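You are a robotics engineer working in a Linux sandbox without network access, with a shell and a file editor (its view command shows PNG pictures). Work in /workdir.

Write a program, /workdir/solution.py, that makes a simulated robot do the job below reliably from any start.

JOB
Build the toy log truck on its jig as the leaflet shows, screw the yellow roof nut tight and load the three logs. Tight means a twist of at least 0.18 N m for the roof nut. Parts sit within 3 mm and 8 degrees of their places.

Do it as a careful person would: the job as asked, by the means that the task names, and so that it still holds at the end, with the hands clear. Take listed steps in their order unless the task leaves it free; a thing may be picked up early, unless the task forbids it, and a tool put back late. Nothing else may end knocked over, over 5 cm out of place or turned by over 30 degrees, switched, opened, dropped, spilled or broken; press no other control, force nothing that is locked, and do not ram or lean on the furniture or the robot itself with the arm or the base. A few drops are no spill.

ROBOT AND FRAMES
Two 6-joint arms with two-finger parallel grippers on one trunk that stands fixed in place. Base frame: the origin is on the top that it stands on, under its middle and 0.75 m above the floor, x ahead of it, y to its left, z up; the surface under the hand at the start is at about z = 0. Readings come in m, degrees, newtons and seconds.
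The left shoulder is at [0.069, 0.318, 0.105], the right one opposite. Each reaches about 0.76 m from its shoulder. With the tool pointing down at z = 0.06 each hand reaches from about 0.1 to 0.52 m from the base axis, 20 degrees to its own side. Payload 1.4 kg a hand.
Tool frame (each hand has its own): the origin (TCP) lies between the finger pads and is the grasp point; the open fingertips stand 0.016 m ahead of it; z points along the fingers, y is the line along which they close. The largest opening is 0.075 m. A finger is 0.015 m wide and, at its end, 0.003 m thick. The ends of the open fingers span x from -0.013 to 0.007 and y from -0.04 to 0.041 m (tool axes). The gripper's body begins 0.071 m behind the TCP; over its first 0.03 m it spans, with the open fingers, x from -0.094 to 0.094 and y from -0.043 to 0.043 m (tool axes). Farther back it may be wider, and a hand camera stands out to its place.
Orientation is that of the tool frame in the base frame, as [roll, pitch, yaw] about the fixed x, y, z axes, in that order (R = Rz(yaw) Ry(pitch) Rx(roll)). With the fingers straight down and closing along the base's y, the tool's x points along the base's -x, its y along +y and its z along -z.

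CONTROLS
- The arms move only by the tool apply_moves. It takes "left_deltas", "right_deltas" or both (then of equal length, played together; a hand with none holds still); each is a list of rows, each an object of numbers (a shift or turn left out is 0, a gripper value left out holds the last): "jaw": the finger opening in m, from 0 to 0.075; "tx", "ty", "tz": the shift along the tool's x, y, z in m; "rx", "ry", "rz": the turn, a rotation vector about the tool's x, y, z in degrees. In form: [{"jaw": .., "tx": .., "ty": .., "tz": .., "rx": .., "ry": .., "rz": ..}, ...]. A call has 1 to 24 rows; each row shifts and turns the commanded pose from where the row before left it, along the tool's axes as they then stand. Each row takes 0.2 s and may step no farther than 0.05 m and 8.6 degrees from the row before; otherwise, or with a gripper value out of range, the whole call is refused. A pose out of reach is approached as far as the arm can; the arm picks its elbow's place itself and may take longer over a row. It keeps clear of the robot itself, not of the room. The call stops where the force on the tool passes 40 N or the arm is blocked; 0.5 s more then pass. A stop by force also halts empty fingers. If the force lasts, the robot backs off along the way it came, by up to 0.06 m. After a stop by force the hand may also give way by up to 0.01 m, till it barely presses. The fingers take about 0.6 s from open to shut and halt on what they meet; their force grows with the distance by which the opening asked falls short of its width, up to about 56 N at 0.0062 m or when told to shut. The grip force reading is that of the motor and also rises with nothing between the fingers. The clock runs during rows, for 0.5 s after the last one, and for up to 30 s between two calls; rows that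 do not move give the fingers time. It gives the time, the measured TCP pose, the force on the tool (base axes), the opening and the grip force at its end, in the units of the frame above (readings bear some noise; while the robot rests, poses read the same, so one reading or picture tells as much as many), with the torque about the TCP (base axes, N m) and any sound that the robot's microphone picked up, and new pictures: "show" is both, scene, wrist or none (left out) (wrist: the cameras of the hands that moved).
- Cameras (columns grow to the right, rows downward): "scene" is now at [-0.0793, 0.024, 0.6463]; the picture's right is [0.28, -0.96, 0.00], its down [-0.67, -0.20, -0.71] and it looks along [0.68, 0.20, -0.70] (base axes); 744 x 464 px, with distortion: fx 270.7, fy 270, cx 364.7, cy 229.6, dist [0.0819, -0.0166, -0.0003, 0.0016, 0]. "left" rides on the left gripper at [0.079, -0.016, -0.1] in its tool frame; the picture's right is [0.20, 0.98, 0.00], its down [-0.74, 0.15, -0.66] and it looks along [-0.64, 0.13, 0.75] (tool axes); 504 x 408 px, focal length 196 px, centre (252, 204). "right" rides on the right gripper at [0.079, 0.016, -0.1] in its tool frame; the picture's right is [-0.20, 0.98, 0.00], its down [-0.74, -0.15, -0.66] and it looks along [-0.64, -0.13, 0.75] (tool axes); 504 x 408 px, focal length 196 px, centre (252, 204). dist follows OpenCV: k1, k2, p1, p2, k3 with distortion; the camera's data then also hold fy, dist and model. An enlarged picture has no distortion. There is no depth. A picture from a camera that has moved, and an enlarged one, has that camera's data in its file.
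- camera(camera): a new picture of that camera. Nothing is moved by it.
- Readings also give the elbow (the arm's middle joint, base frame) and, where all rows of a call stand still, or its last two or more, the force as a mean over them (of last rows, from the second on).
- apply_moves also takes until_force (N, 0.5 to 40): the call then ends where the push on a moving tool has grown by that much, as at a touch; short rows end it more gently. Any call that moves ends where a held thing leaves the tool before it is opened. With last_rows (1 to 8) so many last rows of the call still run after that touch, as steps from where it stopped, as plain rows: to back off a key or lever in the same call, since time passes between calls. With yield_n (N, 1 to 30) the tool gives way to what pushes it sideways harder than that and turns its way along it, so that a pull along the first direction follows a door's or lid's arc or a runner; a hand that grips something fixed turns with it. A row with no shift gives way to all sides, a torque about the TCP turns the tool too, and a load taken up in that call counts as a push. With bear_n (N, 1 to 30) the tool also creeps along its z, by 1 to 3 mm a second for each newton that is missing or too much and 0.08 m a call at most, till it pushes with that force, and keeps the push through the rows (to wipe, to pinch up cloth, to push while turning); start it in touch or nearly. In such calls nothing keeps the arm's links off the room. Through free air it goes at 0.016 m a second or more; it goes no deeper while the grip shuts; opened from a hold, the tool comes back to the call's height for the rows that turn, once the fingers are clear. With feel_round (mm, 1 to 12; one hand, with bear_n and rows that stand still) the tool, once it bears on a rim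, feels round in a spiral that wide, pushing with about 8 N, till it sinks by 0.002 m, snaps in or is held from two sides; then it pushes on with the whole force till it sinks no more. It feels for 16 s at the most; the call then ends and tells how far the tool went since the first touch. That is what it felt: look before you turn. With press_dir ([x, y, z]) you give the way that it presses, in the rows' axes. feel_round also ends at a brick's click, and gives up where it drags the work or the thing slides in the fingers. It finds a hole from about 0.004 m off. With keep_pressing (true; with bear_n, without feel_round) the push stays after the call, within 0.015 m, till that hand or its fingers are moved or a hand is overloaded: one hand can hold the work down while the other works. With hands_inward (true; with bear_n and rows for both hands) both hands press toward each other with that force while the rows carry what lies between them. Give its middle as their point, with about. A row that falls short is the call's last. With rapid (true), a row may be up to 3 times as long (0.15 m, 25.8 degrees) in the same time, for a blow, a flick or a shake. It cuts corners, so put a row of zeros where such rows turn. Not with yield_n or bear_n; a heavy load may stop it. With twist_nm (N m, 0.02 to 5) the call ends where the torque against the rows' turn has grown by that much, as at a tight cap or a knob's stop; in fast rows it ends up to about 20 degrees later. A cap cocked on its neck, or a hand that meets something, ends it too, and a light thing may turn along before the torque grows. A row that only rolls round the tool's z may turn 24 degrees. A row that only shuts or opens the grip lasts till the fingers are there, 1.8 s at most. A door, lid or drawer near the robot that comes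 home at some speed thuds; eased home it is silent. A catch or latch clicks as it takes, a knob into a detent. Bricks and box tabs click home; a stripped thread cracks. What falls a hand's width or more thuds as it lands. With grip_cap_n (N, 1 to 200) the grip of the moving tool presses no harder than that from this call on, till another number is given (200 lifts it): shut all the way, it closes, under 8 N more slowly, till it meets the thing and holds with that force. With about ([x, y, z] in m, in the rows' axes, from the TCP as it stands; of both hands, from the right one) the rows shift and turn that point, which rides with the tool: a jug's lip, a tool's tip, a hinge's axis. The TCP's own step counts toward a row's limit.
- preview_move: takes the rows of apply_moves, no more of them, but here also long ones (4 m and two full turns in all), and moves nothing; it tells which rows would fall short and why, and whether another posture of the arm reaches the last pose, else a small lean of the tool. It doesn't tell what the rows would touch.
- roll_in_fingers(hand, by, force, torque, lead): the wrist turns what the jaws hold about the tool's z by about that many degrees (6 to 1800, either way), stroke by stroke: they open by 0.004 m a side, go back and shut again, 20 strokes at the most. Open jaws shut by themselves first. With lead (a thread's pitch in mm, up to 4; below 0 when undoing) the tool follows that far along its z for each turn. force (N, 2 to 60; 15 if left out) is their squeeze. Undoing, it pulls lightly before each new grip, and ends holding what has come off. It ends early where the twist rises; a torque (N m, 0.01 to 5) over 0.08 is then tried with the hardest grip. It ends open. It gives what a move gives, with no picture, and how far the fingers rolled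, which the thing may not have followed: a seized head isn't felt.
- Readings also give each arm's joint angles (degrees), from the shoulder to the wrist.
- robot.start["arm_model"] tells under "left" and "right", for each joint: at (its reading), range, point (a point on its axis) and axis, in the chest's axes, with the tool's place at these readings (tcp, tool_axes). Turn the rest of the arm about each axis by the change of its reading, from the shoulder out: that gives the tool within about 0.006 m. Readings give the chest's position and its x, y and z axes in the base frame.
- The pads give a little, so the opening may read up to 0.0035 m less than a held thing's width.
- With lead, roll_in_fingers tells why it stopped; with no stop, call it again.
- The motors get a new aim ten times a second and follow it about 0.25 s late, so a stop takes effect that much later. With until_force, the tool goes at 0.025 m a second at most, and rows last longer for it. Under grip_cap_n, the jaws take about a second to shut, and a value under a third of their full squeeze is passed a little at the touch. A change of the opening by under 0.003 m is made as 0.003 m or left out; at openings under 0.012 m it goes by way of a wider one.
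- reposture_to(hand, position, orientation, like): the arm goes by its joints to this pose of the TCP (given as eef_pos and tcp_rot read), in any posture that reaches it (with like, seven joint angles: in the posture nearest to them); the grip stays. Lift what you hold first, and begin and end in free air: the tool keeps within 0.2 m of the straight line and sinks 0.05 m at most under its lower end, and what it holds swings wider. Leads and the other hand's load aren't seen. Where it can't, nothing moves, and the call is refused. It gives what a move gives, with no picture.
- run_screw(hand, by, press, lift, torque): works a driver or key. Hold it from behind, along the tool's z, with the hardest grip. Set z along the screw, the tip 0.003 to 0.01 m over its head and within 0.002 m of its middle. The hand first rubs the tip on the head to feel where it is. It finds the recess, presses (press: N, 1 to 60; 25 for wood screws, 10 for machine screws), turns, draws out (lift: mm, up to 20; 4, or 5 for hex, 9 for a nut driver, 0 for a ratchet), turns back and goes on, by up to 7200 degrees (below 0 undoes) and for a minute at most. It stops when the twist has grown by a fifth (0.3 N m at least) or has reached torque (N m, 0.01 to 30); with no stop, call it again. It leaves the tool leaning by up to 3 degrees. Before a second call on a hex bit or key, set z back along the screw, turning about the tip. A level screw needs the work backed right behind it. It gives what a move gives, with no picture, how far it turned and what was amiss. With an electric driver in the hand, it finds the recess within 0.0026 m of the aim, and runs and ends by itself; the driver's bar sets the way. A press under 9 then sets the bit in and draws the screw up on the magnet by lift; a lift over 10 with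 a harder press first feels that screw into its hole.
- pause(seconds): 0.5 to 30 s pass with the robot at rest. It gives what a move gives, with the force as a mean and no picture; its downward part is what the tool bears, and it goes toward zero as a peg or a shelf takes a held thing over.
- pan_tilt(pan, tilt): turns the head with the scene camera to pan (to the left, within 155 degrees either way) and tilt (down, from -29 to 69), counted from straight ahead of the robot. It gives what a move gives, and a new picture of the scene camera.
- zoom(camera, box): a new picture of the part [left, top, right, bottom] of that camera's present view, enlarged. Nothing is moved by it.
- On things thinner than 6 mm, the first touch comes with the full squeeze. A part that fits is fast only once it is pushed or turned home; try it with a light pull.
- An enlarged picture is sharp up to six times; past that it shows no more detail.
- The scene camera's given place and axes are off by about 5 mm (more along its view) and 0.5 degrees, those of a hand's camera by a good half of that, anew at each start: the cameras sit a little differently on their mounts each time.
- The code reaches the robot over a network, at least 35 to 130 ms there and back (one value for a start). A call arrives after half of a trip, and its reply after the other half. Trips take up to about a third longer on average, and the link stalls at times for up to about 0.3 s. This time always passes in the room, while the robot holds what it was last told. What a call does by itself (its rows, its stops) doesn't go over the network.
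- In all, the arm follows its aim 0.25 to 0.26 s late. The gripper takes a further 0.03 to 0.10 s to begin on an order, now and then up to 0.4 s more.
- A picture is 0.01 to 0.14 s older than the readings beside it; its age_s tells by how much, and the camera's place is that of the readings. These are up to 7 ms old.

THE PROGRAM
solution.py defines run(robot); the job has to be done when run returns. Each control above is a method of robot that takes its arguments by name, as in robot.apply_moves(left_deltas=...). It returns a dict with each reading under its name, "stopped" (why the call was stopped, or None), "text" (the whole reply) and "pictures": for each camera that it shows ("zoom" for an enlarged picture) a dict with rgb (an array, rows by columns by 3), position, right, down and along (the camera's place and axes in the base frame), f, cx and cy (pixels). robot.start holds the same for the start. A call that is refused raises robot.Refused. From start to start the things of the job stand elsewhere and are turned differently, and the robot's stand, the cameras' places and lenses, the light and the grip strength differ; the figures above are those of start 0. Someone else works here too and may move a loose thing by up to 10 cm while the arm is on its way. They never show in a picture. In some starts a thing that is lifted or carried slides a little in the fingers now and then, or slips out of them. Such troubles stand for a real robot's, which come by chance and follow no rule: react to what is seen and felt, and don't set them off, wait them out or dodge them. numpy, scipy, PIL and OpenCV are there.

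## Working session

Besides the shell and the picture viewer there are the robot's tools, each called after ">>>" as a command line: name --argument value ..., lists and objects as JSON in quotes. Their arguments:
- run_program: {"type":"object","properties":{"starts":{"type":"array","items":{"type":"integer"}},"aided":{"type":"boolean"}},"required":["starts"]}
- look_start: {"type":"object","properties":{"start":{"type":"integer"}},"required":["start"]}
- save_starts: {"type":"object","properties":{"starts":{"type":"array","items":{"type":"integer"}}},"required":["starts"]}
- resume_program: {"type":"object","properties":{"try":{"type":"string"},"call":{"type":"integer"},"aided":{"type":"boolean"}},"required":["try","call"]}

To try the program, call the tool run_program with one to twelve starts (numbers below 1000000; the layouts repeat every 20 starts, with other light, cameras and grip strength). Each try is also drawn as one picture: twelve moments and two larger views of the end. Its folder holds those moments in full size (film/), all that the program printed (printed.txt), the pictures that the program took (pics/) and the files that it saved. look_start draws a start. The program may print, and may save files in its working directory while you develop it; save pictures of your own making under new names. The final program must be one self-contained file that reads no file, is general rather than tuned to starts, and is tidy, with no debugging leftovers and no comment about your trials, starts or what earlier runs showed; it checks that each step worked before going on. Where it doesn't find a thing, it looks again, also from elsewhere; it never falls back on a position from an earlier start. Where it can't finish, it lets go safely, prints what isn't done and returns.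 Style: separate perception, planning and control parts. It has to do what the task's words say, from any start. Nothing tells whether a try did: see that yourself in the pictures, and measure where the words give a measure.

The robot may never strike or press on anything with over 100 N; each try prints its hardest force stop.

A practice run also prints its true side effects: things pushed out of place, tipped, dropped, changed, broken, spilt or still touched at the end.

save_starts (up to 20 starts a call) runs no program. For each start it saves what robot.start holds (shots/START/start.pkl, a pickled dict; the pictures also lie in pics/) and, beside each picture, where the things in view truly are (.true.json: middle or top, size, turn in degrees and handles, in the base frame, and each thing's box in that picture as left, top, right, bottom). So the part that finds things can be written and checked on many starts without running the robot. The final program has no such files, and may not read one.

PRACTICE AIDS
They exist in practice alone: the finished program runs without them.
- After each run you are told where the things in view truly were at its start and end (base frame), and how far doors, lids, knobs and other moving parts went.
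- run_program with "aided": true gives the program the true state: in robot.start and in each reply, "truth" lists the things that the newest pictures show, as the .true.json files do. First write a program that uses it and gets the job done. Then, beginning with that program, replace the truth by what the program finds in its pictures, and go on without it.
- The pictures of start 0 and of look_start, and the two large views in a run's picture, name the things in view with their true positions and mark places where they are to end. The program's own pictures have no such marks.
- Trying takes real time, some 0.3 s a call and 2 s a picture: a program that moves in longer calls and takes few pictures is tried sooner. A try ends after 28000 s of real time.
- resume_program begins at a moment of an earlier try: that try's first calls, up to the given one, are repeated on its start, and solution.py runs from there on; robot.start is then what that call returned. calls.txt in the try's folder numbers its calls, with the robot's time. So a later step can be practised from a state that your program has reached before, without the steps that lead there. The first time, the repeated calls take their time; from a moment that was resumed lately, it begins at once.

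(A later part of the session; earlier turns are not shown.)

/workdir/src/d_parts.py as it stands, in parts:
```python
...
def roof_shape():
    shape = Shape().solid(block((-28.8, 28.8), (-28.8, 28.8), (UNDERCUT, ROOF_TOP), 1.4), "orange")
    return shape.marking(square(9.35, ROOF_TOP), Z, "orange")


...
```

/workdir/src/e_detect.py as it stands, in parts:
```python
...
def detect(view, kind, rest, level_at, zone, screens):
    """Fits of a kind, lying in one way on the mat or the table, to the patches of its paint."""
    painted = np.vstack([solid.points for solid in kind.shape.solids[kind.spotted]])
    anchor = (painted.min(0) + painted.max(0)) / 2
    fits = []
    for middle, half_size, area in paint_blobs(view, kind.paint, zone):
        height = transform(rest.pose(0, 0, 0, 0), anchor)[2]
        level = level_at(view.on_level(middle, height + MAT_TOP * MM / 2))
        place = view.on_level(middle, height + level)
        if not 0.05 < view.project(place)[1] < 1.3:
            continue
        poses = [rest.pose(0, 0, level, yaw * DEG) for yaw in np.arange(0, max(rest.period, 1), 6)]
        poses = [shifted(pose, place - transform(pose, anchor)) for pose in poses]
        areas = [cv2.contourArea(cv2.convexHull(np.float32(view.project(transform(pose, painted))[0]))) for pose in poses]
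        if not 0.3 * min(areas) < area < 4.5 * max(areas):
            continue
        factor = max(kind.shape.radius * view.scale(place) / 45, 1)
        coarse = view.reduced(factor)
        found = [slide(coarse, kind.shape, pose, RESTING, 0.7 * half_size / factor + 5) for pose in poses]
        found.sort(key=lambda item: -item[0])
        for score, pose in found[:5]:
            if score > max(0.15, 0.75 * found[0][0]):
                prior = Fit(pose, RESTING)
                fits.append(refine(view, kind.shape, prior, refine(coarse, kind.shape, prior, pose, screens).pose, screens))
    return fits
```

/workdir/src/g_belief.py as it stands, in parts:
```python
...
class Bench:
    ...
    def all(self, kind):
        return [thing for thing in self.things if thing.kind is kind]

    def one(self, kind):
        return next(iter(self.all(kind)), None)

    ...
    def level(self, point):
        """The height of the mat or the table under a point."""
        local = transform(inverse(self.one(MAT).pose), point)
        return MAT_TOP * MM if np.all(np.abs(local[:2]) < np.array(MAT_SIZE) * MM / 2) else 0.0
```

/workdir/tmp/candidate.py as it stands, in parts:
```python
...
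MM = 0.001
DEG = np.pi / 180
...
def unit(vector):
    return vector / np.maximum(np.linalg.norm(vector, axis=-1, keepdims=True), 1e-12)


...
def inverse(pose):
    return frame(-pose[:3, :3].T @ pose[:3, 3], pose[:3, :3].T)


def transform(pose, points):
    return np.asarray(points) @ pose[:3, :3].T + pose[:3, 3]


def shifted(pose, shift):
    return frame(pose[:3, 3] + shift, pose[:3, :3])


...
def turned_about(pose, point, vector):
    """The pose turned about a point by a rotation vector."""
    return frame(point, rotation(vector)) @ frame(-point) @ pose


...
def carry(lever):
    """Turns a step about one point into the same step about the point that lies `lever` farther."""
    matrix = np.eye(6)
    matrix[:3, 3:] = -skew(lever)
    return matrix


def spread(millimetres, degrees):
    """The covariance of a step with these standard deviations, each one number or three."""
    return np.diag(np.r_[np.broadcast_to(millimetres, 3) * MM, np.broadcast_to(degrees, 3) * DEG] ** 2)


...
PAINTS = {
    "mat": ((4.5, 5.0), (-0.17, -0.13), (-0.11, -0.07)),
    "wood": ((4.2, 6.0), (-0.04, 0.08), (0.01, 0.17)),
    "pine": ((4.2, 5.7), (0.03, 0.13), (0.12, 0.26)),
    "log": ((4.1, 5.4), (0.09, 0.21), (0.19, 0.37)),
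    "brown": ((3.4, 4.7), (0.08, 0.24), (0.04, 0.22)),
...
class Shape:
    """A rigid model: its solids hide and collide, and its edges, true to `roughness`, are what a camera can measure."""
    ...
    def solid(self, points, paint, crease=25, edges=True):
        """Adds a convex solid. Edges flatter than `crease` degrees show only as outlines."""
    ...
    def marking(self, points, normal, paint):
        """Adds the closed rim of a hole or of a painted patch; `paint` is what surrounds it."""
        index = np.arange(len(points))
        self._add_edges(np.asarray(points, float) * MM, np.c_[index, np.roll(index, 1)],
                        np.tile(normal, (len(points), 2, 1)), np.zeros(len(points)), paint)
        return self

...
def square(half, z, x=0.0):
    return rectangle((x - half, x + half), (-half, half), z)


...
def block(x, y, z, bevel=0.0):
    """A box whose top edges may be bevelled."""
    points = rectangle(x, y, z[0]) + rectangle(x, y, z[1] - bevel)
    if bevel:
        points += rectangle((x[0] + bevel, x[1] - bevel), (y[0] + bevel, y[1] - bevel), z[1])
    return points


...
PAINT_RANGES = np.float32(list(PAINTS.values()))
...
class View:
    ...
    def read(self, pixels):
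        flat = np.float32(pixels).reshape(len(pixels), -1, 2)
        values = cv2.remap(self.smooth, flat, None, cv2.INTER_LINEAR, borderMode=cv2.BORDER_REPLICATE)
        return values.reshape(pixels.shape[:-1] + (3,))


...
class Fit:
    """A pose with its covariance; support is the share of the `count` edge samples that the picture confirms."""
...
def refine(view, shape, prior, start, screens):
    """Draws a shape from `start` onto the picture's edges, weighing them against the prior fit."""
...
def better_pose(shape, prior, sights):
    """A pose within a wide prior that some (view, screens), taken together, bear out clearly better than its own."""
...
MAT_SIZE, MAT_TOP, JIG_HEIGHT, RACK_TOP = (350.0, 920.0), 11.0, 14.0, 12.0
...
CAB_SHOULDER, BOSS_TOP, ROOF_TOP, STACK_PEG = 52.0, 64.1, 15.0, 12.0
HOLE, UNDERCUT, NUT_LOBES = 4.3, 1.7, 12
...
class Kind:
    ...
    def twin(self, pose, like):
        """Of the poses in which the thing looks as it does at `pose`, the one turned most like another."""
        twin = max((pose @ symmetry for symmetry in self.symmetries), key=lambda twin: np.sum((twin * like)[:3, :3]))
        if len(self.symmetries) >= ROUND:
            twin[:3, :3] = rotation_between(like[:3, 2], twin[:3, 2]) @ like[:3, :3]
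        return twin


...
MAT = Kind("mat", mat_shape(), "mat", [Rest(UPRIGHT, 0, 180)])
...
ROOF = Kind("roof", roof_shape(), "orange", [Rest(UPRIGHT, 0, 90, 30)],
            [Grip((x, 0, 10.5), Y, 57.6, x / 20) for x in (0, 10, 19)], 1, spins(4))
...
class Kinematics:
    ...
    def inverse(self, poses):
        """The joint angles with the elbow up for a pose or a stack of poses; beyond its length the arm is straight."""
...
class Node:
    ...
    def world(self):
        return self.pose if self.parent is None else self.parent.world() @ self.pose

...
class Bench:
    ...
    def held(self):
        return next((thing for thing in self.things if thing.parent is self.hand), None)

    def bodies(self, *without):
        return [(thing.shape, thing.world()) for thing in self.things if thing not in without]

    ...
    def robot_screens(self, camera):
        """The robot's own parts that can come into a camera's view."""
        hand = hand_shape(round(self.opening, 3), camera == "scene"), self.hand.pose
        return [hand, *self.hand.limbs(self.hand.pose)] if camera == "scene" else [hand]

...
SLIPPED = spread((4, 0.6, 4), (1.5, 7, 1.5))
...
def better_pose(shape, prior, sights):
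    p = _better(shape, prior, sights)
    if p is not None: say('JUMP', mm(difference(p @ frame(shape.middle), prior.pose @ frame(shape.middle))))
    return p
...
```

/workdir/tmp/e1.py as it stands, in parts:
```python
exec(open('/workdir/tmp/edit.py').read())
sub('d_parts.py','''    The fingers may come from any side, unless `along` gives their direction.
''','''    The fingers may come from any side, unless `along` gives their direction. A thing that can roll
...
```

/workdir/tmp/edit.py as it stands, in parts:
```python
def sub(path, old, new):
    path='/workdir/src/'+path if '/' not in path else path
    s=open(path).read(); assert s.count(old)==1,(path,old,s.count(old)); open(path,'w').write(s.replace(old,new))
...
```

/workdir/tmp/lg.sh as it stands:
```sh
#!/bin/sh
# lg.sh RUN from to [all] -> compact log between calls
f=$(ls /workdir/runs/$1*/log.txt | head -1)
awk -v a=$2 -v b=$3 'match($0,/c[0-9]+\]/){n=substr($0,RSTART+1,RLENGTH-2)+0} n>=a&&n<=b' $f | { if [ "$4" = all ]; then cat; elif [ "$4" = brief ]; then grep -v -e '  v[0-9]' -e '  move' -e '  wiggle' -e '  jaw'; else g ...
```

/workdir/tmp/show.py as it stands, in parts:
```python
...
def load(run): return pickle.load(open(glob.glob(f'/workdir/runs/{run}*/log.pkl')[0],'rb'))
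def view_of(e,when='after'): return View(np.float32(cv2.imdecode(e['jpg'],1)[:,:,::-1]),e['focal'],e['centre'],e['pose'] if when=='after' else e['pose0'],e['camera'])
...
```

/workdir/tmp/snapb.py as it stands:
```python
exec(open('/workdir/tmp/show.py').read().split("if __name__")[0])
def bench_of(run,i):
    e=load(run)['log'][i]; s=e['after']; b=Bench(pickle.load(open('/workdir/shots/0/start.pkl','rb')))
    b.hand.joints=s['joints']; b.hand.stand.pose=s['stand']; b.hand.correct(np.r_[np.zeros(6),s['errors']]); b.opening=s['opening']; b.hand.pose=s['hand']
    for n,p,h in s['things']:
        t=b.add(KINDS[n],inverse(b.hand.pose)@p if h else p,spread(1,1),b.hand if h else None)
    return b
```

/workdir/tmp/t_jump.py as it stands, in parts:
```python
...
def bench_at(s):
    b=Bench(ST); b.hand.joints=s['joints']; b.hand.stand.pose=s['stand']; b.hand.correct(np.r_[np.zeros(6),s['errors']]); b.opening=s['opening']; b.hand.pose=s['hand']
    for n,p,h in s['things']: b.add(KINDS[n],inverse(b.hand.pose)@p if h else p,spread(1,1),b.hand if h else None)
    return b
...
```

View /workdir/tmp/m.png

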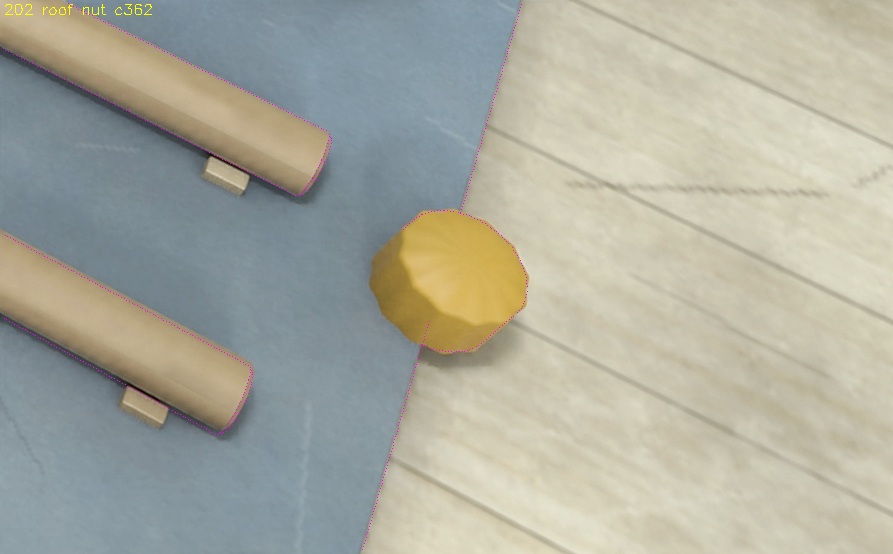

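```bash
cd /workdir; cat tmp/edit.py; cat > /tmp/e.py <<'E'
exec(open('/workdir/tmp/edit.py').read())
sub('g_belief.py','''        """The height of the mat or the table under a point."""
        local = transform(inverse(self.one(MAT).pose), point)
        return MAT_TOP * MM if np.all(np.abs(local[:2]) < np.array(MAT_SIZE) * MM / 2) else 0.0''','''        """The height of the mat or the table under a thing's middle; one at the mat's very edge is on the mat."""
        local = transform(inverse(self.one(MAT).pose), point)
        return MAT_TOP * MM if np.all(np.abs(local[:2]) < np.array(MAT_SIZE) * MM / 2 + 6 * MM) else 0.0''')
sub('e_detect.py','height + MAT_TOP * MM / 2))','height + MAT_TOP * MM))')
E
python3 /tmp/e.py; cat tmp/t_stack.py; cat src/b_shapes.py | head -40; grep -n JUMP runs/031_start*/log.txt | sed 's/runs.031_//; s/.log.txt//' | cut -c1-120
```

```text
def sub(path, old, new):
    path='/workdir/src/'+path if '/' not in path else path
    s=open(path).read(); assert s.count(old)==1,(path,old,s.count(old)); open(path,'w').write(s.replace(old,new))
def cut(path, start, end, new):
    path='/workdir/src/'+path if '/' not in path else path
    s=open(path).read(); assert s.count(start)==1,(path,start,s.count(start)); i=s.index(start); j=s.index(end,i+1) if end else len(s); open(path,'w').write(s[:i]+new+s[j:])
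exec(open('/workdir/tmp/t_jump.py').read().split("every=")[0])
ims=[]
for run in sys.argv[2:]:
    L=load(run)['log']
    for i in range(len(L)-2):
        E=L[i:i+3]
        if [e['camera'] for e in E]!=['left','left','scene'] or E[2]['call']-E[0]['call']!=2: continue
        s=E[2]['after']; b=bench_at(s); t=b.held()
        if t is None or t.kind.name!=sys.argv[1]: continue
        for e in E[1:]:
            v=view_of(e); v.pose=s['scene'] if e['camera']=='scene' else s['hand']@s['mount']
            scr=b.bodies(t,b.one(MAT))+b.robot_screens(e['camera'])
            f=refine(v,t.shape,Fit(t.world(),spread(.5,.5)),t.world(),scr)
            sm=sample_edges(v,t.shape,f.pose,scr); px,nr=sm.in_picture(v,f.pose); off,q=match_edges(v,sm,px,nr,np.full(len(px),1.5))
            c=v.project(t.middle())[0].astype(int); r=int(t.shape.radius*v.scale(t.middle())*1.1); sc=200/r
            M=np.float32([[sc,0,200-sc*c[0]],[0,sc,200-sc*c[1]]])
            im=cv2.warpAffine((255*(v.rgb[:,:,::-1].clip(0,255)/255)**.6).astype('u1'),M,(400,400),flags=cv2.INTER_CUBIC)
            for p,qq in zip(px,q): cv2.circle(im,tuple((M@np.r_[p,1]).astype(int)),1,(0,int(255*qq),int(255*(1-qq))),-1)
            inner=v.read((px+3*nr)[:,None])[:,0]; print(run,e['i'],round(f.support,2),f.count,np.percentile(tones(inner),(10,50,90),axis=0).round(2).T.tolist())
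            ims.append(im)
        break
mont(ims,4,'/workdir/tmp/m.png')


# ======================================================================================================
# Shapes: convex solids and flat markings, given in millimetres
# ======================================================================================================

# Each paint's range in log brightness, log red over green and log green over blue, with the mat at MAT_COLOUR.
MAT_COLOUR = np.array([100.0, 118.0, 130.0])
PAINTS = {
    "mat": ((4.5, 5.0), (-0.17, -0.13), (-0.11, -0.07)),
    "wood": ((4.2, 6.0), (-0.04, 0.08), (0.01, 0.17)),
    "pine": ((4.2, 5.7), (0.03, 0.13), (0.12, 0.26)),
    "log": ((4.1, 5.4), (0.09, 0.21), (0.19, 0.37)),
    "brown": ((3.4, 4.7), (0.08, 0.24), (0.04, 0.22)),
    "orange": ((3.6, 5.2), (0.22, 0.45), (0.09, 0.34)),
    "red": ((3.5, 5.0), (0.45, 0.95), (0.10, 0.45)),
    "glossy red": ((3.0, 5.2), (0.15, 0.95), (0.05, 0.45)),
    "yellow": ((3.8, 5.5), (0.13, 0.36), (0.50, 1.40)),
    "shaded yellow": ((3.0, 5.8), (0.08, 0.36), (0.28, 1.40)),
    "green": ((3.2, 5.2), (-0.80, -0.25), (0.04, 0.34)),
    "black": ((2.0, 4.3), (-0.07, 0.04), (-0.07, 0.05)),
    "glossy black": ((2.0, 4.6), (-0.30, 0.10), (-0.08, 0.22)),
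    "steel": ((3.6, 6.0), (-0.07, 0.08), (-0.07, 0.08)),
    "white": ((4.9, 6.0), (-0.06, 0.04), (-0.05, 0.08)),
}


@dataclass
class Solid:
    points: np.ndarray
    planes: np.ndarray
    paint: str

    def __post_init__(self):
        self.middle = (self.points.min(0) + self.points.max(0)) / 2
        self.radius = np.linalg.norm(self.points - self.middle, axis=1).max()


class Shape:
    """A rigid model: its solids hide and collide, and its edges, true to `roughness`, are what a camera can measure."""
start12:364:[ 298.2 c258] JUMP [-0.2, 1.3, -2.8, -0.1, 0.7, -0.1]
start12:1007:[ 903.6 c772] JUMP [-5.9, -0.3, -1.1, 0.2, -0.8, -0.2]
start13:766:[ 714.4 c599] JUMP [-3.3, 0.9, 3.3, -0.0, -0.1, -0.1]
start13:768:[ 714.4 c600] JUMP [-1.5, 0.4, 1.5, 0.0, -0.1, 0.6]
start13:782:[ 722.9 c609] JUMP [-0.1, -2.1, 0.1, 0.0, 0.6, 1.0]
start13:788:[ 727.4 c612] JUMP [-2.5, -3.3, 2.1, 0.0, -0.1, 0.1]
start13:1026:[ 879.1 c798] JUMP [-5.7, -0.3, -1.1, 0.2, -0.7, -0.2]
start14:1055:[ 878.5 c823] JUMP [-5.6, -0.2, -1.2, 0.3, -0.7, -1.0]
start15:535:[ 423.0 c401] JUMP [0.1, 1.0, -1.6, -1.1, -0.1, 0.2]
start15:693:[ 522.8 c527] JUMP [-0.6, -0.3, -5.9, -0.2, 14.9, -0.8]
start15:719:[ 533.3 c543] JUMP [-1.6, 0.3, 6.5, -0.6, -14.8, 0.7]
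start15:1175:[ 993.6 c916] JUMP [-3.1, -0.2, -0.6, 0.2, -0.4, -0.2]
start15:1232:[1027.8 c959] JUMP [-6.0, -0.4, -1.2, 0.2, -0.8, 0.7]
start16:377:[ 305.9 c278] JUMP [-0.3, 0.4, -4.8, -1.0, 1.8, 0.8]
start17:1088:[ 929.9 c851] JUMP [-5.5, -0.3, -1.0, 0.2, -0.8, 0.4]
start18:519:[ 380.8 c389] JUMP [0.2, -1.0, 1.6, 1.7, 0.0, -0.5]
start18:525:[ 387.8 c393] JUMP [-0.8, 0.2, -7.5, -0.6, 17.5, 0.0]
start18:545:[ 396.1 c404] JUMP [-2.0, 0.1, 7.4, 0.1, -16.6, 0.5]
start18:817:[ 717.6 c628] JUMP [1.0, 1.2, 2.8, 1.0, -2.2, 1.0]
start18:826:[ 723.1 c635] JUMP [0.0, 0.9, 2.8, -0.7, 0.2, 0.3]
start9:476:[ 372.6 c354] JUMP [-0.6, -0.1, -6.2, -0.2, 15.2, -0.0]
start9:488:[ 377.7 c360] JUMP [-1.1, 0.0, 5.8, 0.2, -16.5, 0.0]
start9:938:[ 827.4 c733] JUMP [-3.8, -0.2, -0.8, 0.2, -0.6, -0.6]
```

```bash
cd /workdir; python3 tmp/t_stack.py roof 031_start9 031_start18 031_start15 031_start12; W=200 sh tmp/lg.sh 031_start9 345 362 all | head -40;  W=200 sh tmp/lg.sh 031_start12 766 776 all
```

```text
031_start9 191 0.42 398 [[4.07, 4.43, 4.69], [0.1, 0.33, 0.36], [0.09, 0.25, 0.36]]
031_start9 192 0.85 59 [[4.31, 4.37, 4.41], [0.24, 0.33, 0.36], [0.18, 0.28, 0.3]]
031_start18 221 0.67 308 [[4.14, 4.39, 4.55], [0.3, 0.34, 0.38], [0.21, 0.28, 0.32]]
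031_start18 222 0.5 61 [[4.23, 4.46, 4.82], [-0.15, 0.33, 0.37], [-0.09, 0.25, 0.29]]
031_start15 313 0.66 287 [[3.89, 4.1, 4.21], [0.3, 0.33, 0.37], [0.19, 0.26, 0.33]]
031_start15 314 0.48 73 [[4.17, 4.26, 4.85], [-0.15, 0.23, 0.34], [-0.09, 0.21, 0.26]]
031_start12 222 0.61 400 [[3.91, 4.45, 4.76], [0.23, 0.33, 0.38], [0.18, 0.25, 0.31]]
031_start12 223 0.67 198 [[3.86, 4.49, 4.69], [0.3, 0.36, 0.4], [0.21, 0.26, 0.33]]
c345] v189 left f196 roof 0.57/113 d0.5,0.5
c345] taken [-0.5,0,0.1,-0.2,-0.4,0.2]
c346] move 113 (332,290,150) face 0 lean 47 miss [0.2,-0.1,1.0,-0.1,-0.7,0.2] F [0.7,0.4,1.3] 
c349] v190 left f196 chass 0.80/25 d2.3,0.4; wheel 0.76/129 d2.3,0.4; wheel 0.64/97 d0.4,0.1; cab 0.82/202 d1.2,0.2; roof 0.57/113 d0.1,0.1
c349] v191 left f685 roof 0.40/397 d0.2,0.5; cab 0.68/318 d0.2,0.1; chass 0.31/10 d0.1,0.0
c349] v192 scene f1908 wheel 0.80/62 d0.1,0.0; wheel 0.73/109 d0.2,0.0; cab 0.84/231 d0.4,0.1; roof 0.77/59 d1.4,0.3
c349] seat h 22.1 lead 21.1 [0.3,0.6,21.1,0.4,0.8,0] in hand [-1.1,0.1,0.7,-0.4,-0.3,0.1]
c349] gate 0.012099999999999994
c350] move 1 (330,289,143) face 1 lean 47 miss [0.9,0.4,0.5,0.2,-0.2,0.1] F [0.6,0.9,0.6] 
c351] move 1 (330,290,142) face 0 lean 47 miss [0.6,-0.1,1.7,-0.2,-0.2,-0.1] F [-0.2,0.5,-0.4] 
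c354] v193 left f196 wheel 0.78/148 d0.2,0.1; wheel 0.64/101 d0.4,0.1; cab 0.80/181 d0.3,0.1; roof 0.57/113 d0.6,0.1
c354] v194 left f685 roof 0.33/397 d0.6,0.3; cab 0.61/308 d0.1,0.1
c354] v195 scene f1928 wheel 0.79/71 d0.2,0.0; wheel 0.71/74 d0.2,0.0; cab 0.87/217 d0.1,0.0; roof 0.83/58 d0.2,0.0
c354] JUMP [-0.6,-0.1,-6.2,-0.2,15.2,0]
c354] seat h 15.1 lead 8.2 [-2.0,-0.4,7.9,0.1,16.2,-0.1] in hand [5.2,-0.1,2.0,-0.3,15.8,0]
c354] MISHAP in check_hold the roof slid in the fingers
c354] RECOVER True
c355] jaw 0 0.057
c356] move 23 (327,290,152) face 1 lean 64 miss [0.6,0,1.7,0.2,0.1,0.1] F [1.0,-0.6,0.7] 
c356] ===== roof cpu 118 wall 737
c356] plan HELD (327,289,152) face 1 lean 64 -> (328,289,132) face 0 lean 64 direct w 58 cost 0.0
c357] move 1 (328,289,151) face 0 lean 64 miss [0.1,0.7,2.5,-0.1,-0.1,0.1] F [0.2,0.6,-0.5] 
c360] v196 left f196 wheel 0.76/94 d1.0,0.2; cab 0.78/211 d0.6,0.4; wheel 0.47/16 d0.1,0.1; roof 0.54/85 d0.1,0.1
c360] v197 left f687 roof 0.48/298 d0.1,0.2; cab 0.53/274 d0.2,0.2; chass 0.47/24 d0,0.0
c360] v198 scene f1908 wheel 0.91/43 d0.1,0.0; cab 0.85/139 d0.1,0.0; roof 0.15/43 d0,0.1
c360] JUMP [-1.1,0,5.8,0.2,-16.5,0]
c360] seat h 22.1 lead 25.6 [-2.0,-0.1,25.2,0.3,-16.3,-0.2] in hand [-6.0,-0.1,-1.6,-0.2,-16.5,0.4]
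c360] gate 0.012099999999999994
c360] MISHAP in check_hold the roof slid in the fingers
c360] RECOVER True
c361] jaw 0 0.057
c362] move 20 (332,289,153) face 0 lean 48 miss [-0.3,1.0,-2.5,-0.1,0.5,0.3] F [-0.5,1.3,0.5] 
c362] ===== roof cpu 119 wall 745
c362] plan HELD (332,289,153) face -0 lean 48 -> (331,290,129) face 0 lean 47 direct w 58 cost 0.0
c766] move 1 (373,433,94) face 18 lean 10 miss [0.5,0.2,0,0.1,0,0.1] F [0.2,-0.5,-0.2] g 
c767] jaw 0.014 0.0136
c768] move 4 (372,433,128) face 18 lean 10 miss [0.5,0,1.1,0,-0.1,0] F [-1.2,-0.2,-1.2] 
c769] v409 left f196 stake 0.75/34 d0.8,0.1; deck 0.91/160 d0.3,0.1; stake 0.81/25 d0,0.0; stake 0.81/24 d0.2,0.2
c770] v410 left f685 stake 0.75/88 d0.2,0.3; deck 0.96/99 d0.1,0.0
c771] v411 scene f2065 roof 0.86/76 d0.1,0.0; roof 0.67/288 d0,0.0; deck 0.96/222 d0,0.0; stake 0.84/60 d0.2,0.0; stake 0.83/59 d0.5,0.0
c771] CHECK True stake 3 [0.2,-0.2,0,0,0,0.0]
c771] ===== stake 4 cpu 195 wall 1594
c772] v412 scene f2063 log 0.33/154 d0,0.0; stake 0.93/198 d0.1,0.0; stake 0.59/60 d0.1,0.8; hood 0.45/65 d0.1,0.0; log 0.76/15 d0,0.0
c772] JUMP [-5.9,-0.3,-1.1,0.2,-0.8,-0.2]
c772] examine scene True yaw 3
c772] plan (401,79,58) face -37 lean 11 -> (329,435,94) face 28 lean 10 direct w 8 cost 0.0
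c773] jaw 0.023 0.0226
c774] move 46 (403,81,99) face -37 lean 11 miss [-1.4,-2.4,-0.6,0.4,0.1,0] F [0.9,0.2,0.6] 
c775] v413 left f196 log 0.79/89 d1.6,0.2; log 0.64/68 d1.1,0.1; wheel 0.73/24 d0.7,0.2; log 0.95/12 d0.5,0.1; stake 0.78/148 d0.1,0.0; stake 0.76/26 d1.1,0.2
c776] v414 left f685 log 0.80/124 d0.4,0.1; stake 0.73/87 d0.5,0.3; stake 0.82/113 d0.2,0.1
c776] examine left True yaw 3
```

View /workdir/tmp/m.png

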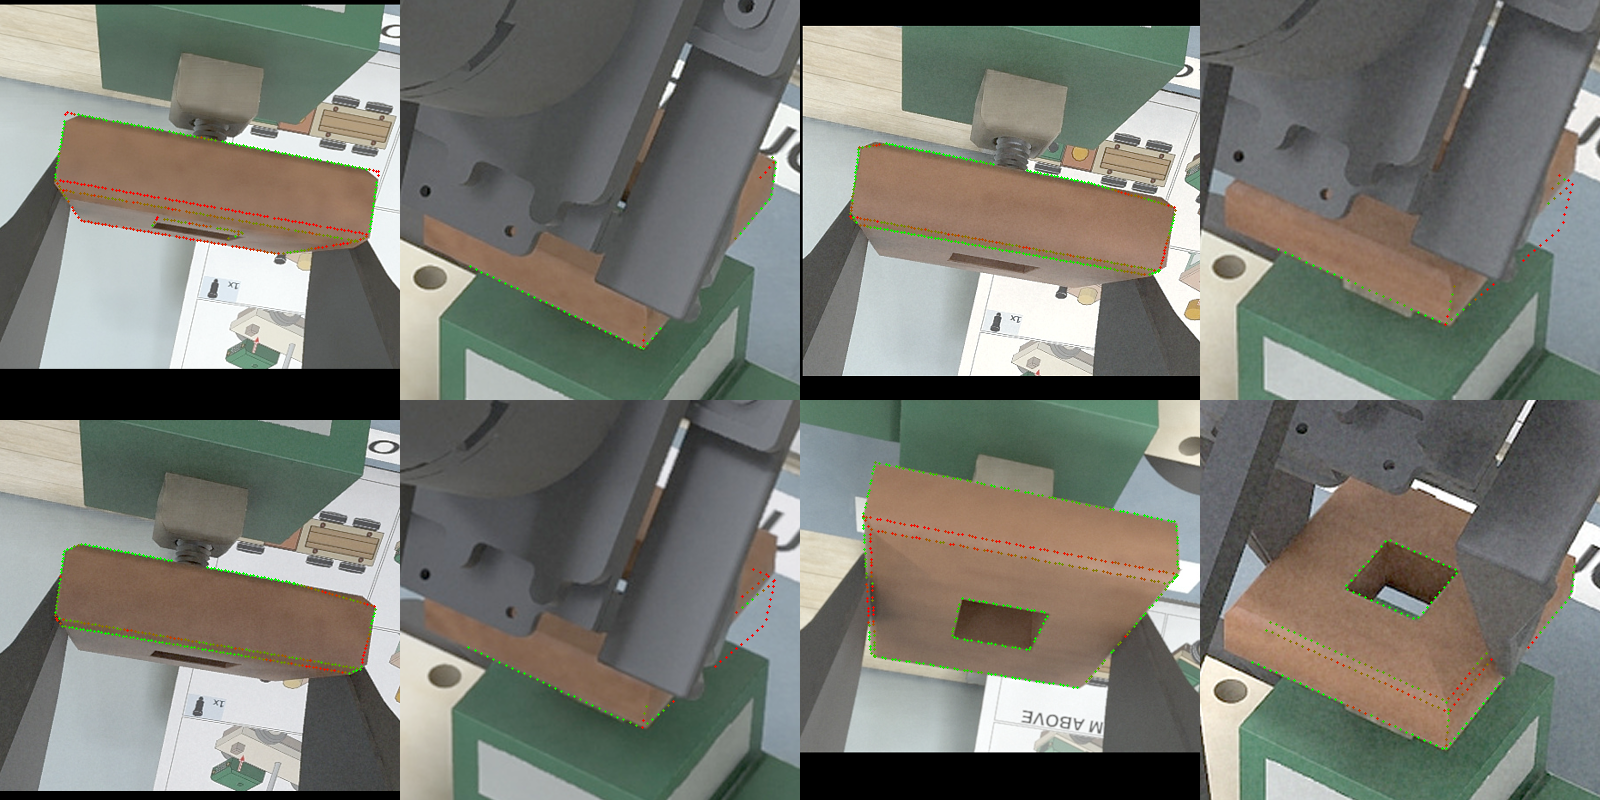

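```bash
cd /workdir; cat tmp/t_jump.py; sed -n 40,182p src/b_shapes.py
```

```text
exec(open('/workdir/tmp/snapb.py').read())
import collections
stats=collections.defaultdict(lambda: collections.defaultdict(list))
ST=pickle.load(open('/workdir/shots/0/start.pkl','rb'))
def bench_at(s):
    b=Bench(ST); b.hand.joints=s['joints']; b.hand.stand.pose=s['stand']; b.hand.correct(np.r_[np.zeros(6),s['errors']]); b.opening=s['opening']; b.hand.pose=s['hand']
    for n,p,h in s['things']: b.add(KINDS[n],inverse(b.hand.pose)@p if h else p,spread(1,1),b.hand if h else None)
    return b
every=int(sys.argv[1]); t0=time.time(); k=0
for run in sys.argv[2:]:
    L=load(run)['log']
    for i in range(len(L)-2):
        E=L[i:i+3]
        if [e['camera'] for e in E]!=['left','left','scene'] or E[2]['call']-E[0]['call']!=2: continue
        s=E[2]['after']; b=bench_at(s); t=b.held()
        if t is None: continue
        k+=1
        if k%every: continue
        sights=[]
        for e in E:
            v=view_of(e); v.pose=s['scene'] if e['camera']=='scene' else s['hand']@s['mount']
            sights.append((v,b.bodies(t,b.one(MAT))+b.robot_screens(e['camera'])))
        R=block_diag(*[b.hand.pose[:3,:3]]*2)@carry(t.pose[:3,3]); doubt=R@SLIPPED@R.T; true=t.world(); tcp=b.hand.pose[:3,3]; y=b.hand.pose[:3,1]
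        up=unit(Z-y*y[2])
        for name,pose in (('none',true),('down5',shifted(true,up*5*MM)),('down3',shifted(true,up*3*MM)),('turn',turned_about(true,tcp,y*8*DEG))):
            p=better_pose(t.shape,Fit(pose,doubt),sights)
            if p is None: stats[t.kind.name][name].append(np.nan); continue
            err=np.linalg.norm(transform(t.kind.twin(p,true),t.shape.probes)-transform(true,t.shape.probes),axis=1).max()/MM
            stats[t.kind.name][name].append(err)
            if name=='none': print(run,i,t.kind.name,'jump',round(err,1))
for n,d in stats.items():
    print(f'{n:14}',' | '.join(f"{name}: n{len(v)} kept {np.isnan(v).sum()} ok {(np.array(v)<2).sum()} bad {(np.array(v)>=2).sum()}" for name,v in d.items()))
print(time.time()-t0)
    """A rigid model: its solids hide and collide, and its edges, true to `roughness`, are what a camera can measure."""

    def __init__(self, roughness=0.2):
        self.roughness, self.solids = roughness * MM, []
        self.points = np.zeros((0, 3))
        self.pairs = np.zeros((0, 2), int)
        self.normals = np.zeros((0, 2, 3))
        self.rounded = np.zeros(0, bool)
        self.paints = np.zeros(0, int)

    def _add_edges(self, points, pairs, normals, rounded, paint):
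        self.pairs = np.vstack([self.pairs, np.asarray(pairs, int).reshape(-1, 2) + len(self.points)])
        self.points = np.vstack([self.points, points])
        self.normals = np.vstack([self.normals, np.reshape(normals, (-1, 2, 3))])
        self.rounded = np.r_[self.rounded, rounded].astype(bool)
        self.paints = np.r_[self.paints, np.full(len(pairs), list(PAINTS).index(paint))]

    def solid(self, points, paint, crease=25, edges=True):
        """Adds a convex solid. Edges flatter than `crease` degrees show only as outlines."""
        points = np.asarray(points, float) * MM
        hull = ConvexHull(points)
        normals = hull.equations[:, :3]
        face = np.repeat(np.arange(len(normals)), 3)
        other = hull.neighbors.ravel()
        pairs = hull.simplices[:, [[1, 2], [0, 2], [0, 1]]].reshape(-1, 2)
        cosine = np.sum(normals[face] * normals[other], 1)
        keep = (other > face) & (cosine < np.cos(DEG)) & edges
        self._add_edges(points, pairs[keep], np.stack([normals[face], normals[other]], 1)[keep],
                        cosine[keep] > np.cos(crease * DEG), paint)
        planes = hull.equations[np.unique(hull.equations.round(5) + 0.0, axis=0, return_index=True)[1]]
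        self.solids.append(Solid(points, planes, paint))
        return self

    def marking(self, points, normal, paint):
        """Adds the closed rim of a hole or of a painted patch; `paint` is what surrounds it."""
        index = np.arange(len(points))
        self._add_edges(np.asarray(points, float) * MM, np.c_[index, np.roll(index, 1)],
                        np.tile(normal, (len(points), 2, 1)), np.zeros(len(points)), paint)
        return self

    def keep_edges(self, keep):
        self.pairs, self.normals = self.pairs[keep], self.normals[keep]
        self.rounded, self.paints = self.rounded[keep], self.paints[keep]

    def include(self, other, pose):
        """Adds all of another shape at a pose."""
        self.pairs = np.vstack([self.pairs, other.pairs + len(self.points)])
        self.points = np.vstack([self.points, transform(pose, other.points)])
        self.normals = np.vstack([self.normals, other.normals @ pose[:3, :3].T])
        self.rounded = np.r_[self.rounded, other.rounded]
        self.paints = np.r_[self.paints, other.paints]
        for solid in other.solids:
            self.solids.append(Solid(transform(pose, solid.points), solid.planes @ inverse(pose), solid.paint))
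        return self

    @cached_property
    def middle(self):
        return (self.points.min(0) + self.points.max(0)) / 2

    @cached_property
    def radius(self):
        return np.linalg.norm(self.points - self.middle, axis=1).max()

    @cached_property
    def probes(self):
        """Points some 3 mm apart on all edges and one inside each solid, for testing contact with other shapes."""
        start, end = self.points[self.pairs[:, 0]], self.points[self.pairs[:, 1]]
        counts = np.ceil(np.linalg.norm(end - start, axis=1) / (3 * MM)).astype(int) + 1
        points = np.vstack([np.linspace(a, b, count) for a, b, count in zip(start, end, counts)])
        outermost = np.argsort(-np.linalg.norm(points - self.middle, axis=1))
        cells = np.round(points[outermost] / (2.5 * MM))
        kept = outermost[np.unique(cells, axis=0, return_index=True)[1]]
        return np.vstack([points[kept], *(solid.middle for solid in self.solids)])

    def hides(self, points, eye):
        """Which points this shape hides from the eye, all in the shape's frame."""
        hidden = np.zeros(len(points), bool)
        rays = eye - points
        lengths = np.sum(rays ** 2, 1)

        def pass_near(body):
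            along = np.clip(np.sum((body.middle - points) * rays, 1) / lengths, 0, 1)
            return np.linalg.norm(points + along[:, None] * rays - body.middle, axis=1) < body.radius

        for solid in self.solids if pass_near(self).any() else ():
            near = np.flatnonzero(pass_near(solid) & ~hidden)
            if len(near):
                height = points[near] @ solid.planes[:, :3].T + solid.planes[:, 3] + 0.25 * MM
                rate = rays[near] @ solid.planes[:, :3].T
                crossing = -height / np.where(np.abs(rate) < 1e-12, 1e-12, rate)
                enter = np.where(rate < -1e-12, crossing, 0).max(1).clip(0)
                leave = np.where(rate >= -1e-12, crossing, 1).min(1).clip(max=1)
                hidden[near] = enter < leave
        return hidden

    def clearance(self, points, limit):
        """A lower bound of the points' least distance from the shape, up to a limit; below zero inside it."""
        for solid in self.solids:
            near = points[np.sum((points - solid.middle) ** 2, 1) < (solid.radius + max(limit, 0)) ** 2]
            if len(near):
                limit = min(limit, (near @ solid.planes[:, :3].T + solid.planes[:, 3]).max(1).min())
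        return limit


def gap(shape, pose, bodies, limit=0.02):
    """The room between a shape and the nearest of some (shape, pose), up to a limit; below zero where they overlap."""
    middle = transform(pose, shape.middle)
    for other, other_pose in bodies:
        if np.linalg.norm(transform(other_pose, other.middle) - middle) < shape.radius + other.radius + limit:
            change = inverse(other_pose) @ pose
            limit = other.clearance(transform(change, shape.probes), limit)
            limit = shape.clearance(transform(inverse(change), other.probes), limit)
    return limit


def rectangle(x, y, z):
    return [(x[0], y[0], z), (x[1], y[0], z), (x[1], y[1], z), (x[0], y[1], z)]


def square(half, z, x=0.0):
    return rectangle((x - half, x + half), (-half, half), z)


def circle(radius, z, x=0.0, y=0.0, corners=32):
    angles = np.arange(corners) * 2 * np.pi / corners
    return [(x + radius * np.cos(a), y + radius * np.sin(a), z) for a in angles]


def block(x, y, z, bevel=0.0):
    """A box whose top edges may be bevelled."""
    points = rectangle(x, y, z[0]) + rectangle(x, y, z[1] - bevel)
    if bevel:
        points += rectangle((x[0] + bevel, x[1] - bevel), (y[0] + bevel, y[1] - bevel), z[1])
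    return points


def turned(profile, x=0.0, y=0.0, corners=32):
    """A body of revolution about z, from its (radius, z) profile."""
    return [point for radius, z in profile for point in circle(radius, z, x, y, corners)]


def quarter_turn(points, quarters):
    return np.asarray(points) @ rotation(Z * quarters * np.pi / 2).T
```

```bash
cd /workdir; cat > tmp/t_roof.py <<'E'
exec(open('/workdir/tmp/t_jump.py').read().split("every=")[0])
cases=[]
for run in sys.argv[1:]:
    L=load(run)['log']; n=0
    for i in range(len(L)-2):
        E=L[i:i+3]
        if [e['camera'] for e in E]!=['left','left','scene'] or E[2]['call']-E[0]['call']!=2: continue
        s=E[2]['after']; b=bench_at(s); t=b.held()
        if t is None or t.kind is not ROOF: continue
        n+=1
        if n>1 and n!=4: continue
        sights=[]
        for e in E:
            v=view_of(e); v.pose=s['scene'] if e['camera']=='scene' else s['hand']@s['mount']
            sights.append((v,b.bodies(t,b.one(MAT))+b.robot_screens(e['camera'])))
        cases.append((run,i,b,t,sights))
PAINTS['x']=((3.6,5.4),(0.05,0.45),(0.03,0.34)); PAINT_RANGES=np.float32(list(PAINTS.values()))
def roof(paint,crease,bevel=1.4,low=0):
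    pts=block((-28.8, 28.8), (-28.8, 28.8), (UNDERCUT+low, ROOF_TOP), bevel)+(square(28.8-low,UNDERCUT) if low else [])
    return Shape().solid(pts, paint,crease).marking(square(9.35, ROOF_TOP), Z, paint)
for label,shape in (('now',roof('orange',25)),('glossy',roof('x',25)),('glossy round',roof('x',50)),('glossy low',roof('x',50,low=1.2))):
    st=collections.defaultdict(list); sup=[]
    for run,i,b,t,sights in cases:
        R=block_diag(*[b.hand.pose[:3,:3]]*2)@carry(t.pose[:3,3]); doubt=R@SLIPPED@R.T; true=t.world(); tcp=b.hand.pose[:3,3]; y=b.hand.pose[:3,1]
        up=unit(Z-y*y[2]); sup.append(refine(sights[1][0],shape,Fit(true,spread(.5,.5)),true,sights[1][1]).support)
        for name,pose in (('none',true),('down5',shifted(true,up*5*MM)),('turn',turned_about(true,tcp,y*8*DEG)),('turn-',turned_about(true,tcp,-y*8*DEG))):
            p=better_pose(shape,Fit(pose,doubt),sights)
            st[name].append(np.nan if p is None else np.linalg.norm(transform(t.kind.twin(p,true),t.shape.probes)-transform(true,t.shape.probes),axis=1).max()/MM)
    print(f'{label:14}',' | '.join(f"{name}: kept {np.isnan(v).sum()} ok {(np.array(v)<2).sum()} bad {(np.array(v)>=2).sum()}" for name,v in st.items()), np.round(sup,2).tolist(),flush=True)
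E
time python3 tmp/t_roof.py 031_start9 031_start18 031_start15 031_start12 031_start13 031_start14 031_start16 031_start17
```

```text
now            none: kept 16 ok 0 bad 0 | down5: kept 0 ok 16 bad 0 | turn: kept 0 ok 14 bad 2 | turn-: kept 0 ok 13 bad 3 [0.42, 0.42, 0.67, 0.54, 0.66, 0.53, 0.61, 0.56, 0.44, 0.46, 0.49, 0.49, 0.51, 0.51, 0.54, 0.51]
glossy         none: kept 16 ok 0 bad 0 | down5: kept 0 ok 14 bad 2 | turn: kept 0 ok 16 bad 0 | turn-: kept 0 ok 15 bad 1 [0.54, 0.54, 0.68, 0.68, 0.67, 0.55, 0.62, 0.58, 0.56, 0.56, 0.58, 0.6, 0.58, 0.61, 0.61, 0.58]
glossy round   none: kept 14 ok 0 bad 2 | down5: kept 0 ok 14 bad 2 | turn: kept 0 ok 14 bad 2 | turn-: kept 0 ok 14 bad 2 [0.76, 0.77, 0.78, 0.86, 0.73, 0.81, 0.84, 0.81, 0.83, 0.85, 0.81, 0.83, 0.84, 0.85, 0.82, 0.79]
glossy low     none: kept 13 ok 1 bad 2 | down5: kept 0 ok 14 bad 2 | turn: kept 0 ok 14 bad 2 | turn-: kept 0 ok 14 bad 2 [0.82, 0.81, 0.77, 0.83, 0.71, 0.82, 0.64, 0.61, 0.8, 0.81, 0.77, 0.77, 0.79, 0.79, 0.63, 0.57]
real	2m24.528s
user	2m23.812s
sys	0m0.948s
```

```bash
cd /workdir; cat > /tmp/e.py <<'E'
exec(open('/workdir/tmp/edit.py').read())
sub('b_shapes.py','''    "red": ''','''    "glossy orange": ((3.6, 5.4), (0.05, 0.45), (0.03, 0.34)),
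    "red": ''')
sub('d_parts.py','''1.4), "orange")
    return shape.marking(square(9.35, ROOF_TOP), Z, "orange")''','''1.4), "glossy orange", crease=50)
    return shape.marking(square(9.35, ROOF_TOP), Z, "glossy orange")''')
E
python3 /tmp/e.py; W=190 sh tmp/lg.sh 031_start16 272 304 all | grep -v wiggle | head -60
```

```text
c272] move 1 (470,568,30) face 52 lean 14 miss [1.5,1.5,5.0,0.3,-0.5,0.1] F [-0.6,-0.3,-0.9] g 
c273] v155 left f621 hood 0.51/400 d0.8,0.1; cab 0.74/31 d0.4,0.1
c274] move 1 (471,569,31) face 52 lean 14 miss [1.3,1.0,4.1,0.4,-0.3,0.1] F [4.1,3.3,-0.8] 
c275] move 1 (471,570,32) face 52 lean 15 miss [1.0,-0.3,2.4,0.2,-0.1,0] F [-0.6,-0.2,-0.7] 
c276] jaw 0 0.0456
c277] move 2 (471,570,76) face 52 lean 15 miss [0.4,0.4,-1.0,-0.1,0,0.0] F [-3.8,-1.3,-1.4] 
c278] v156 left f196 cab 0.63/134 d0.8,0.0; hood 0.31/192 d0.6,0.2; roof 0.76/31 d0.5,0.1; mat 0.87/41 d0,0.0
c278] JUMP [-0.3,0.4,-4.8,-1.0,1.8,0.8]
c278] taken [0.5,0.8,2.5,-1.1,1.8,-0.6]
c279] move 89 (349,231,110) face 89 lean 17 miss [-0.7,0.3,-0.5,0,-0.3,0.1] F [-0.7,0,0.7] 
c282] v157 left f196 chass 0.76/31 d0.6,0.2; wheel 0.62/80 d0.4,0.2; hood 0.68/186 d0.2,0.1; exhau 0.78/61 d0.6,0.2
c282] v158 left f685 wheel 0.69/165 d0.3,0.2; hood 0.55/395 d0.3,0.2; wheel 0.77/33 d0.7,0.2
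c282] v159 scene f1790 chass 0.72/45 d0.1,0.0; wheel 0.79/189 d0.1,0.0; wheel 0.68/236 d0,0.0; hood 0.48/228 d0.6,0.4
c282] seat h 24.0 lead 25.6 [0.3,0.5,25.6,-0.3,0.4,-0.3] in hand [0.6,0.8,2.2,-1.2,1.6,-0.5]
c282] gate 0.014
c283] move 1 (348,232,101) face 90 lean 17 miss [-0.2,0,1.5,-0.1,-0.2,-0.3] F [5.3,-3.7,1.6] Mz 0.1 
c284] move 1 (348,231,102) face 90 lean 17 miss [0.3,0.5,0.5,-0.1,-0.1,0.1] F [-0.2,0.2,-0.4] 
c287] v160 left f196 wheel 0.62/81 d0.4,0.1; hood 0.66/186 d0.5,0.2; exhau 0.79/59 d0.1,0.0
c287] v161 left f685 wheel 0.75/165 d0.1,0.1; hood 0.54/396 d0.6,0.3; wheel 0.68/36 d0.3,0.1; deck 0.80/202 d0.1,0.1
c287] v162 scene f1790 chass 0.76/41 d0.1,0.0; wheel 0.81/189 d0,0.0; wheel 0.71/236 d0,0.0; hood 0.46/224 d0.1,0.2
c287] seat h 17.0 lead 17.0 [0.1,-0.5,17.0,0,0.2,-0.2] in hand [0.6,0.8,2.2,-1.3,1.4,-0.4]
c291] v163 left f196 chass 0.74/36 d0.4,0.1; wheel 0.66/89 d0.2,0.1; hood 0.64/186 d0.6,0.4; exhau 0.73/64 d0.2,0.6; wheel 0.29/16 d0,0.0
c291] v164 left f685 wheel 0.74/180 d0.1,0.1; hood 0.52/396 d0.6,0.4; wheel 0.69/32 d0.1,0.1; deck 0.87/233 d0.1,0.1
c291] v165 scene f1768 chass 0.71/37 d0.1,0.0; wheel 0.79/188 d0,0.0; wheel 0.68/235 d0,0.0; hood 0.48/221 d0.1,0.2
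c291] seat h 7.0 lead 6.8 [0,-0.2,6.8,-0.1,0.1,-0.5] in hand [0.5,0.8,2.1,-1.3,1.3,-0.4]
c292] move 1 (349,231,84) face 90 lean 16 miss [-0.7,0.6,-2.9,-0.1,-0.2,0.1] F [-3.9,0,0.5] g 
c295] v166 left f196 chass 0.80/33 d0.4,0.1; wheel 0.68/89 d0.4,0.0; hood 0.58/186 d0.7,0.5; exhau 0.73/66 d0.2,0.0; wheel 0.30/19 d0,0.0
c295] v167 left f685 wheel 0.77/174 d0.1,0.0; hood 0.49/396 d0.7,0.5; wheel 0.66/28 d0.1,0.0; deck 0.84/235 d0.1,0.0
c295] v168 scene f1790 wheel 0.81/189 d0.1,0.0; wheel 0.71/234 d0,0.0; hood 0.48/218 d0.1,0.1
c295] seat h 0.0 lead -0.4 [-0.2,-0.4,-0.4,-0.1,0.2,-0.2] in hand [0.5,0.8,2.1,-1.3,1.3,-0.4]
c296] move 1 (348,230,85) face 89 lean 16 miss [0.3,1.6,-0.3,0,-0.1,0.1] F [-1.0,0.1,0.3] g 
c297] jaw 0.053 0.0536
c298] move 4 (349,232,119) face 89 lean 16 miss [-0.7,-0.1,1.3,-0.1,-0.2,0] F [0.6,-0.8,-1.4] 
c299] v169 left f196 chass 0.71/48 d4.3,0.4; wheel 0.48/89 d0.2,0.0; wheel 0.30/36 d0.2,0.1; hood 0.33/169 d0.3,0.4; exhau 0.33/57 d1.3,0.3; deck 0.53/118 d0.5,0.3
c300] v170 left f662 wheel 0.39/207 d0.8,0.1; hood 0.51/400 d3.8,0.8; wheel 0.66/53 d0.4,0.1; deck 0.52/225 d0.5,0.1
c301] v171 scene f1768 chass 0.71/44 d0.1,0.0; wheel 0.77/194 d0.1,0.0; wheel 0.71/235 d0.1,0.0; deck 0.89/258 d0.1,0.0; hood 0.31/272 d0.4,0.6
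c301] CHECK False hood [1.9,0.1,-2.0,-0.2,-0.5,-0.7]
c301] MISHAP in install the hood does not sit in its place
c301] RECOVER True
c302] jaw 0.061 0.0604
c303] move 4 (350,230,160) face 90 lean 16 miss [-0.7,-0.1,-0.3,0,0.3,0] F [0.8,-0.2,0] 
c303] ===== hood cpu 105 wall 675
c304] v172 scene f1766 chass 0.66/60 d0,0.0; wheel 0.75/199 d0,0.0; wheel 0.70/236 d0,0.0; wheel 0.39/30 d0.1,0.1; deck 0.90/271 d0,0.0; hood 0.55/302 d2.5,1.6
c304] forget hood [348. 234. 72.] False
c304] examine scene True yaw -91
c304] plan (349,233,83) face -91 lean 3 -> (348,233,85) face -90 lean 3 direct w 46 cost 0.8
c304] jaw 0.061 0.0604
```

```bash
cd /workdir; python3 tmp/t_stack.py hood 031_start16 031_start18 031_start15 031_start12
```

```text
031_start16 158 0.52 398 [[3.46, 4.09, 4.37], [-0.5, -0.42, -0.06], [0.15, 0.26, 0.34]]
031_start16 159 0.54 227 [[4.05, 4.33, 4.52], [-0.5, -0.42, -0.14], [0.15, 0.28, 0.31]]
031_start18 167 0.45 400 [[4.27, 4.61, 4.84], [-0.47, -0.41, -0.11], [0.0, 0.17, 0.22]]
031_start18 168 0.59 101 [[3.94, 4.39, 4.49], [-0.47, -0.43, -0.14], [0.19, 0.26, 0.3]]
031_start15 175 0.58 376 [[3.48, 4.24, 4.42], [-0.51, -0.39, -0.19], [0.15, 0.25, 0.32]]
031_start15 176 0.54 209 [[4.01, 4.25, 4.45], [-0.5, -0.4, -0.04], [0.14, 0.29, 0.33]]
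031_start12 143 0.5 385 [[3.47, 4.49, 4.79], [-0.55, -0.44, -0.0], [0.07, 0.24, 0.32]]
031_start12 144 0.61 256 [[3.93, 4.32, 4.5], [-0.55, -0.47, -0.15], [0.15, 0.27, 0.32]]
```

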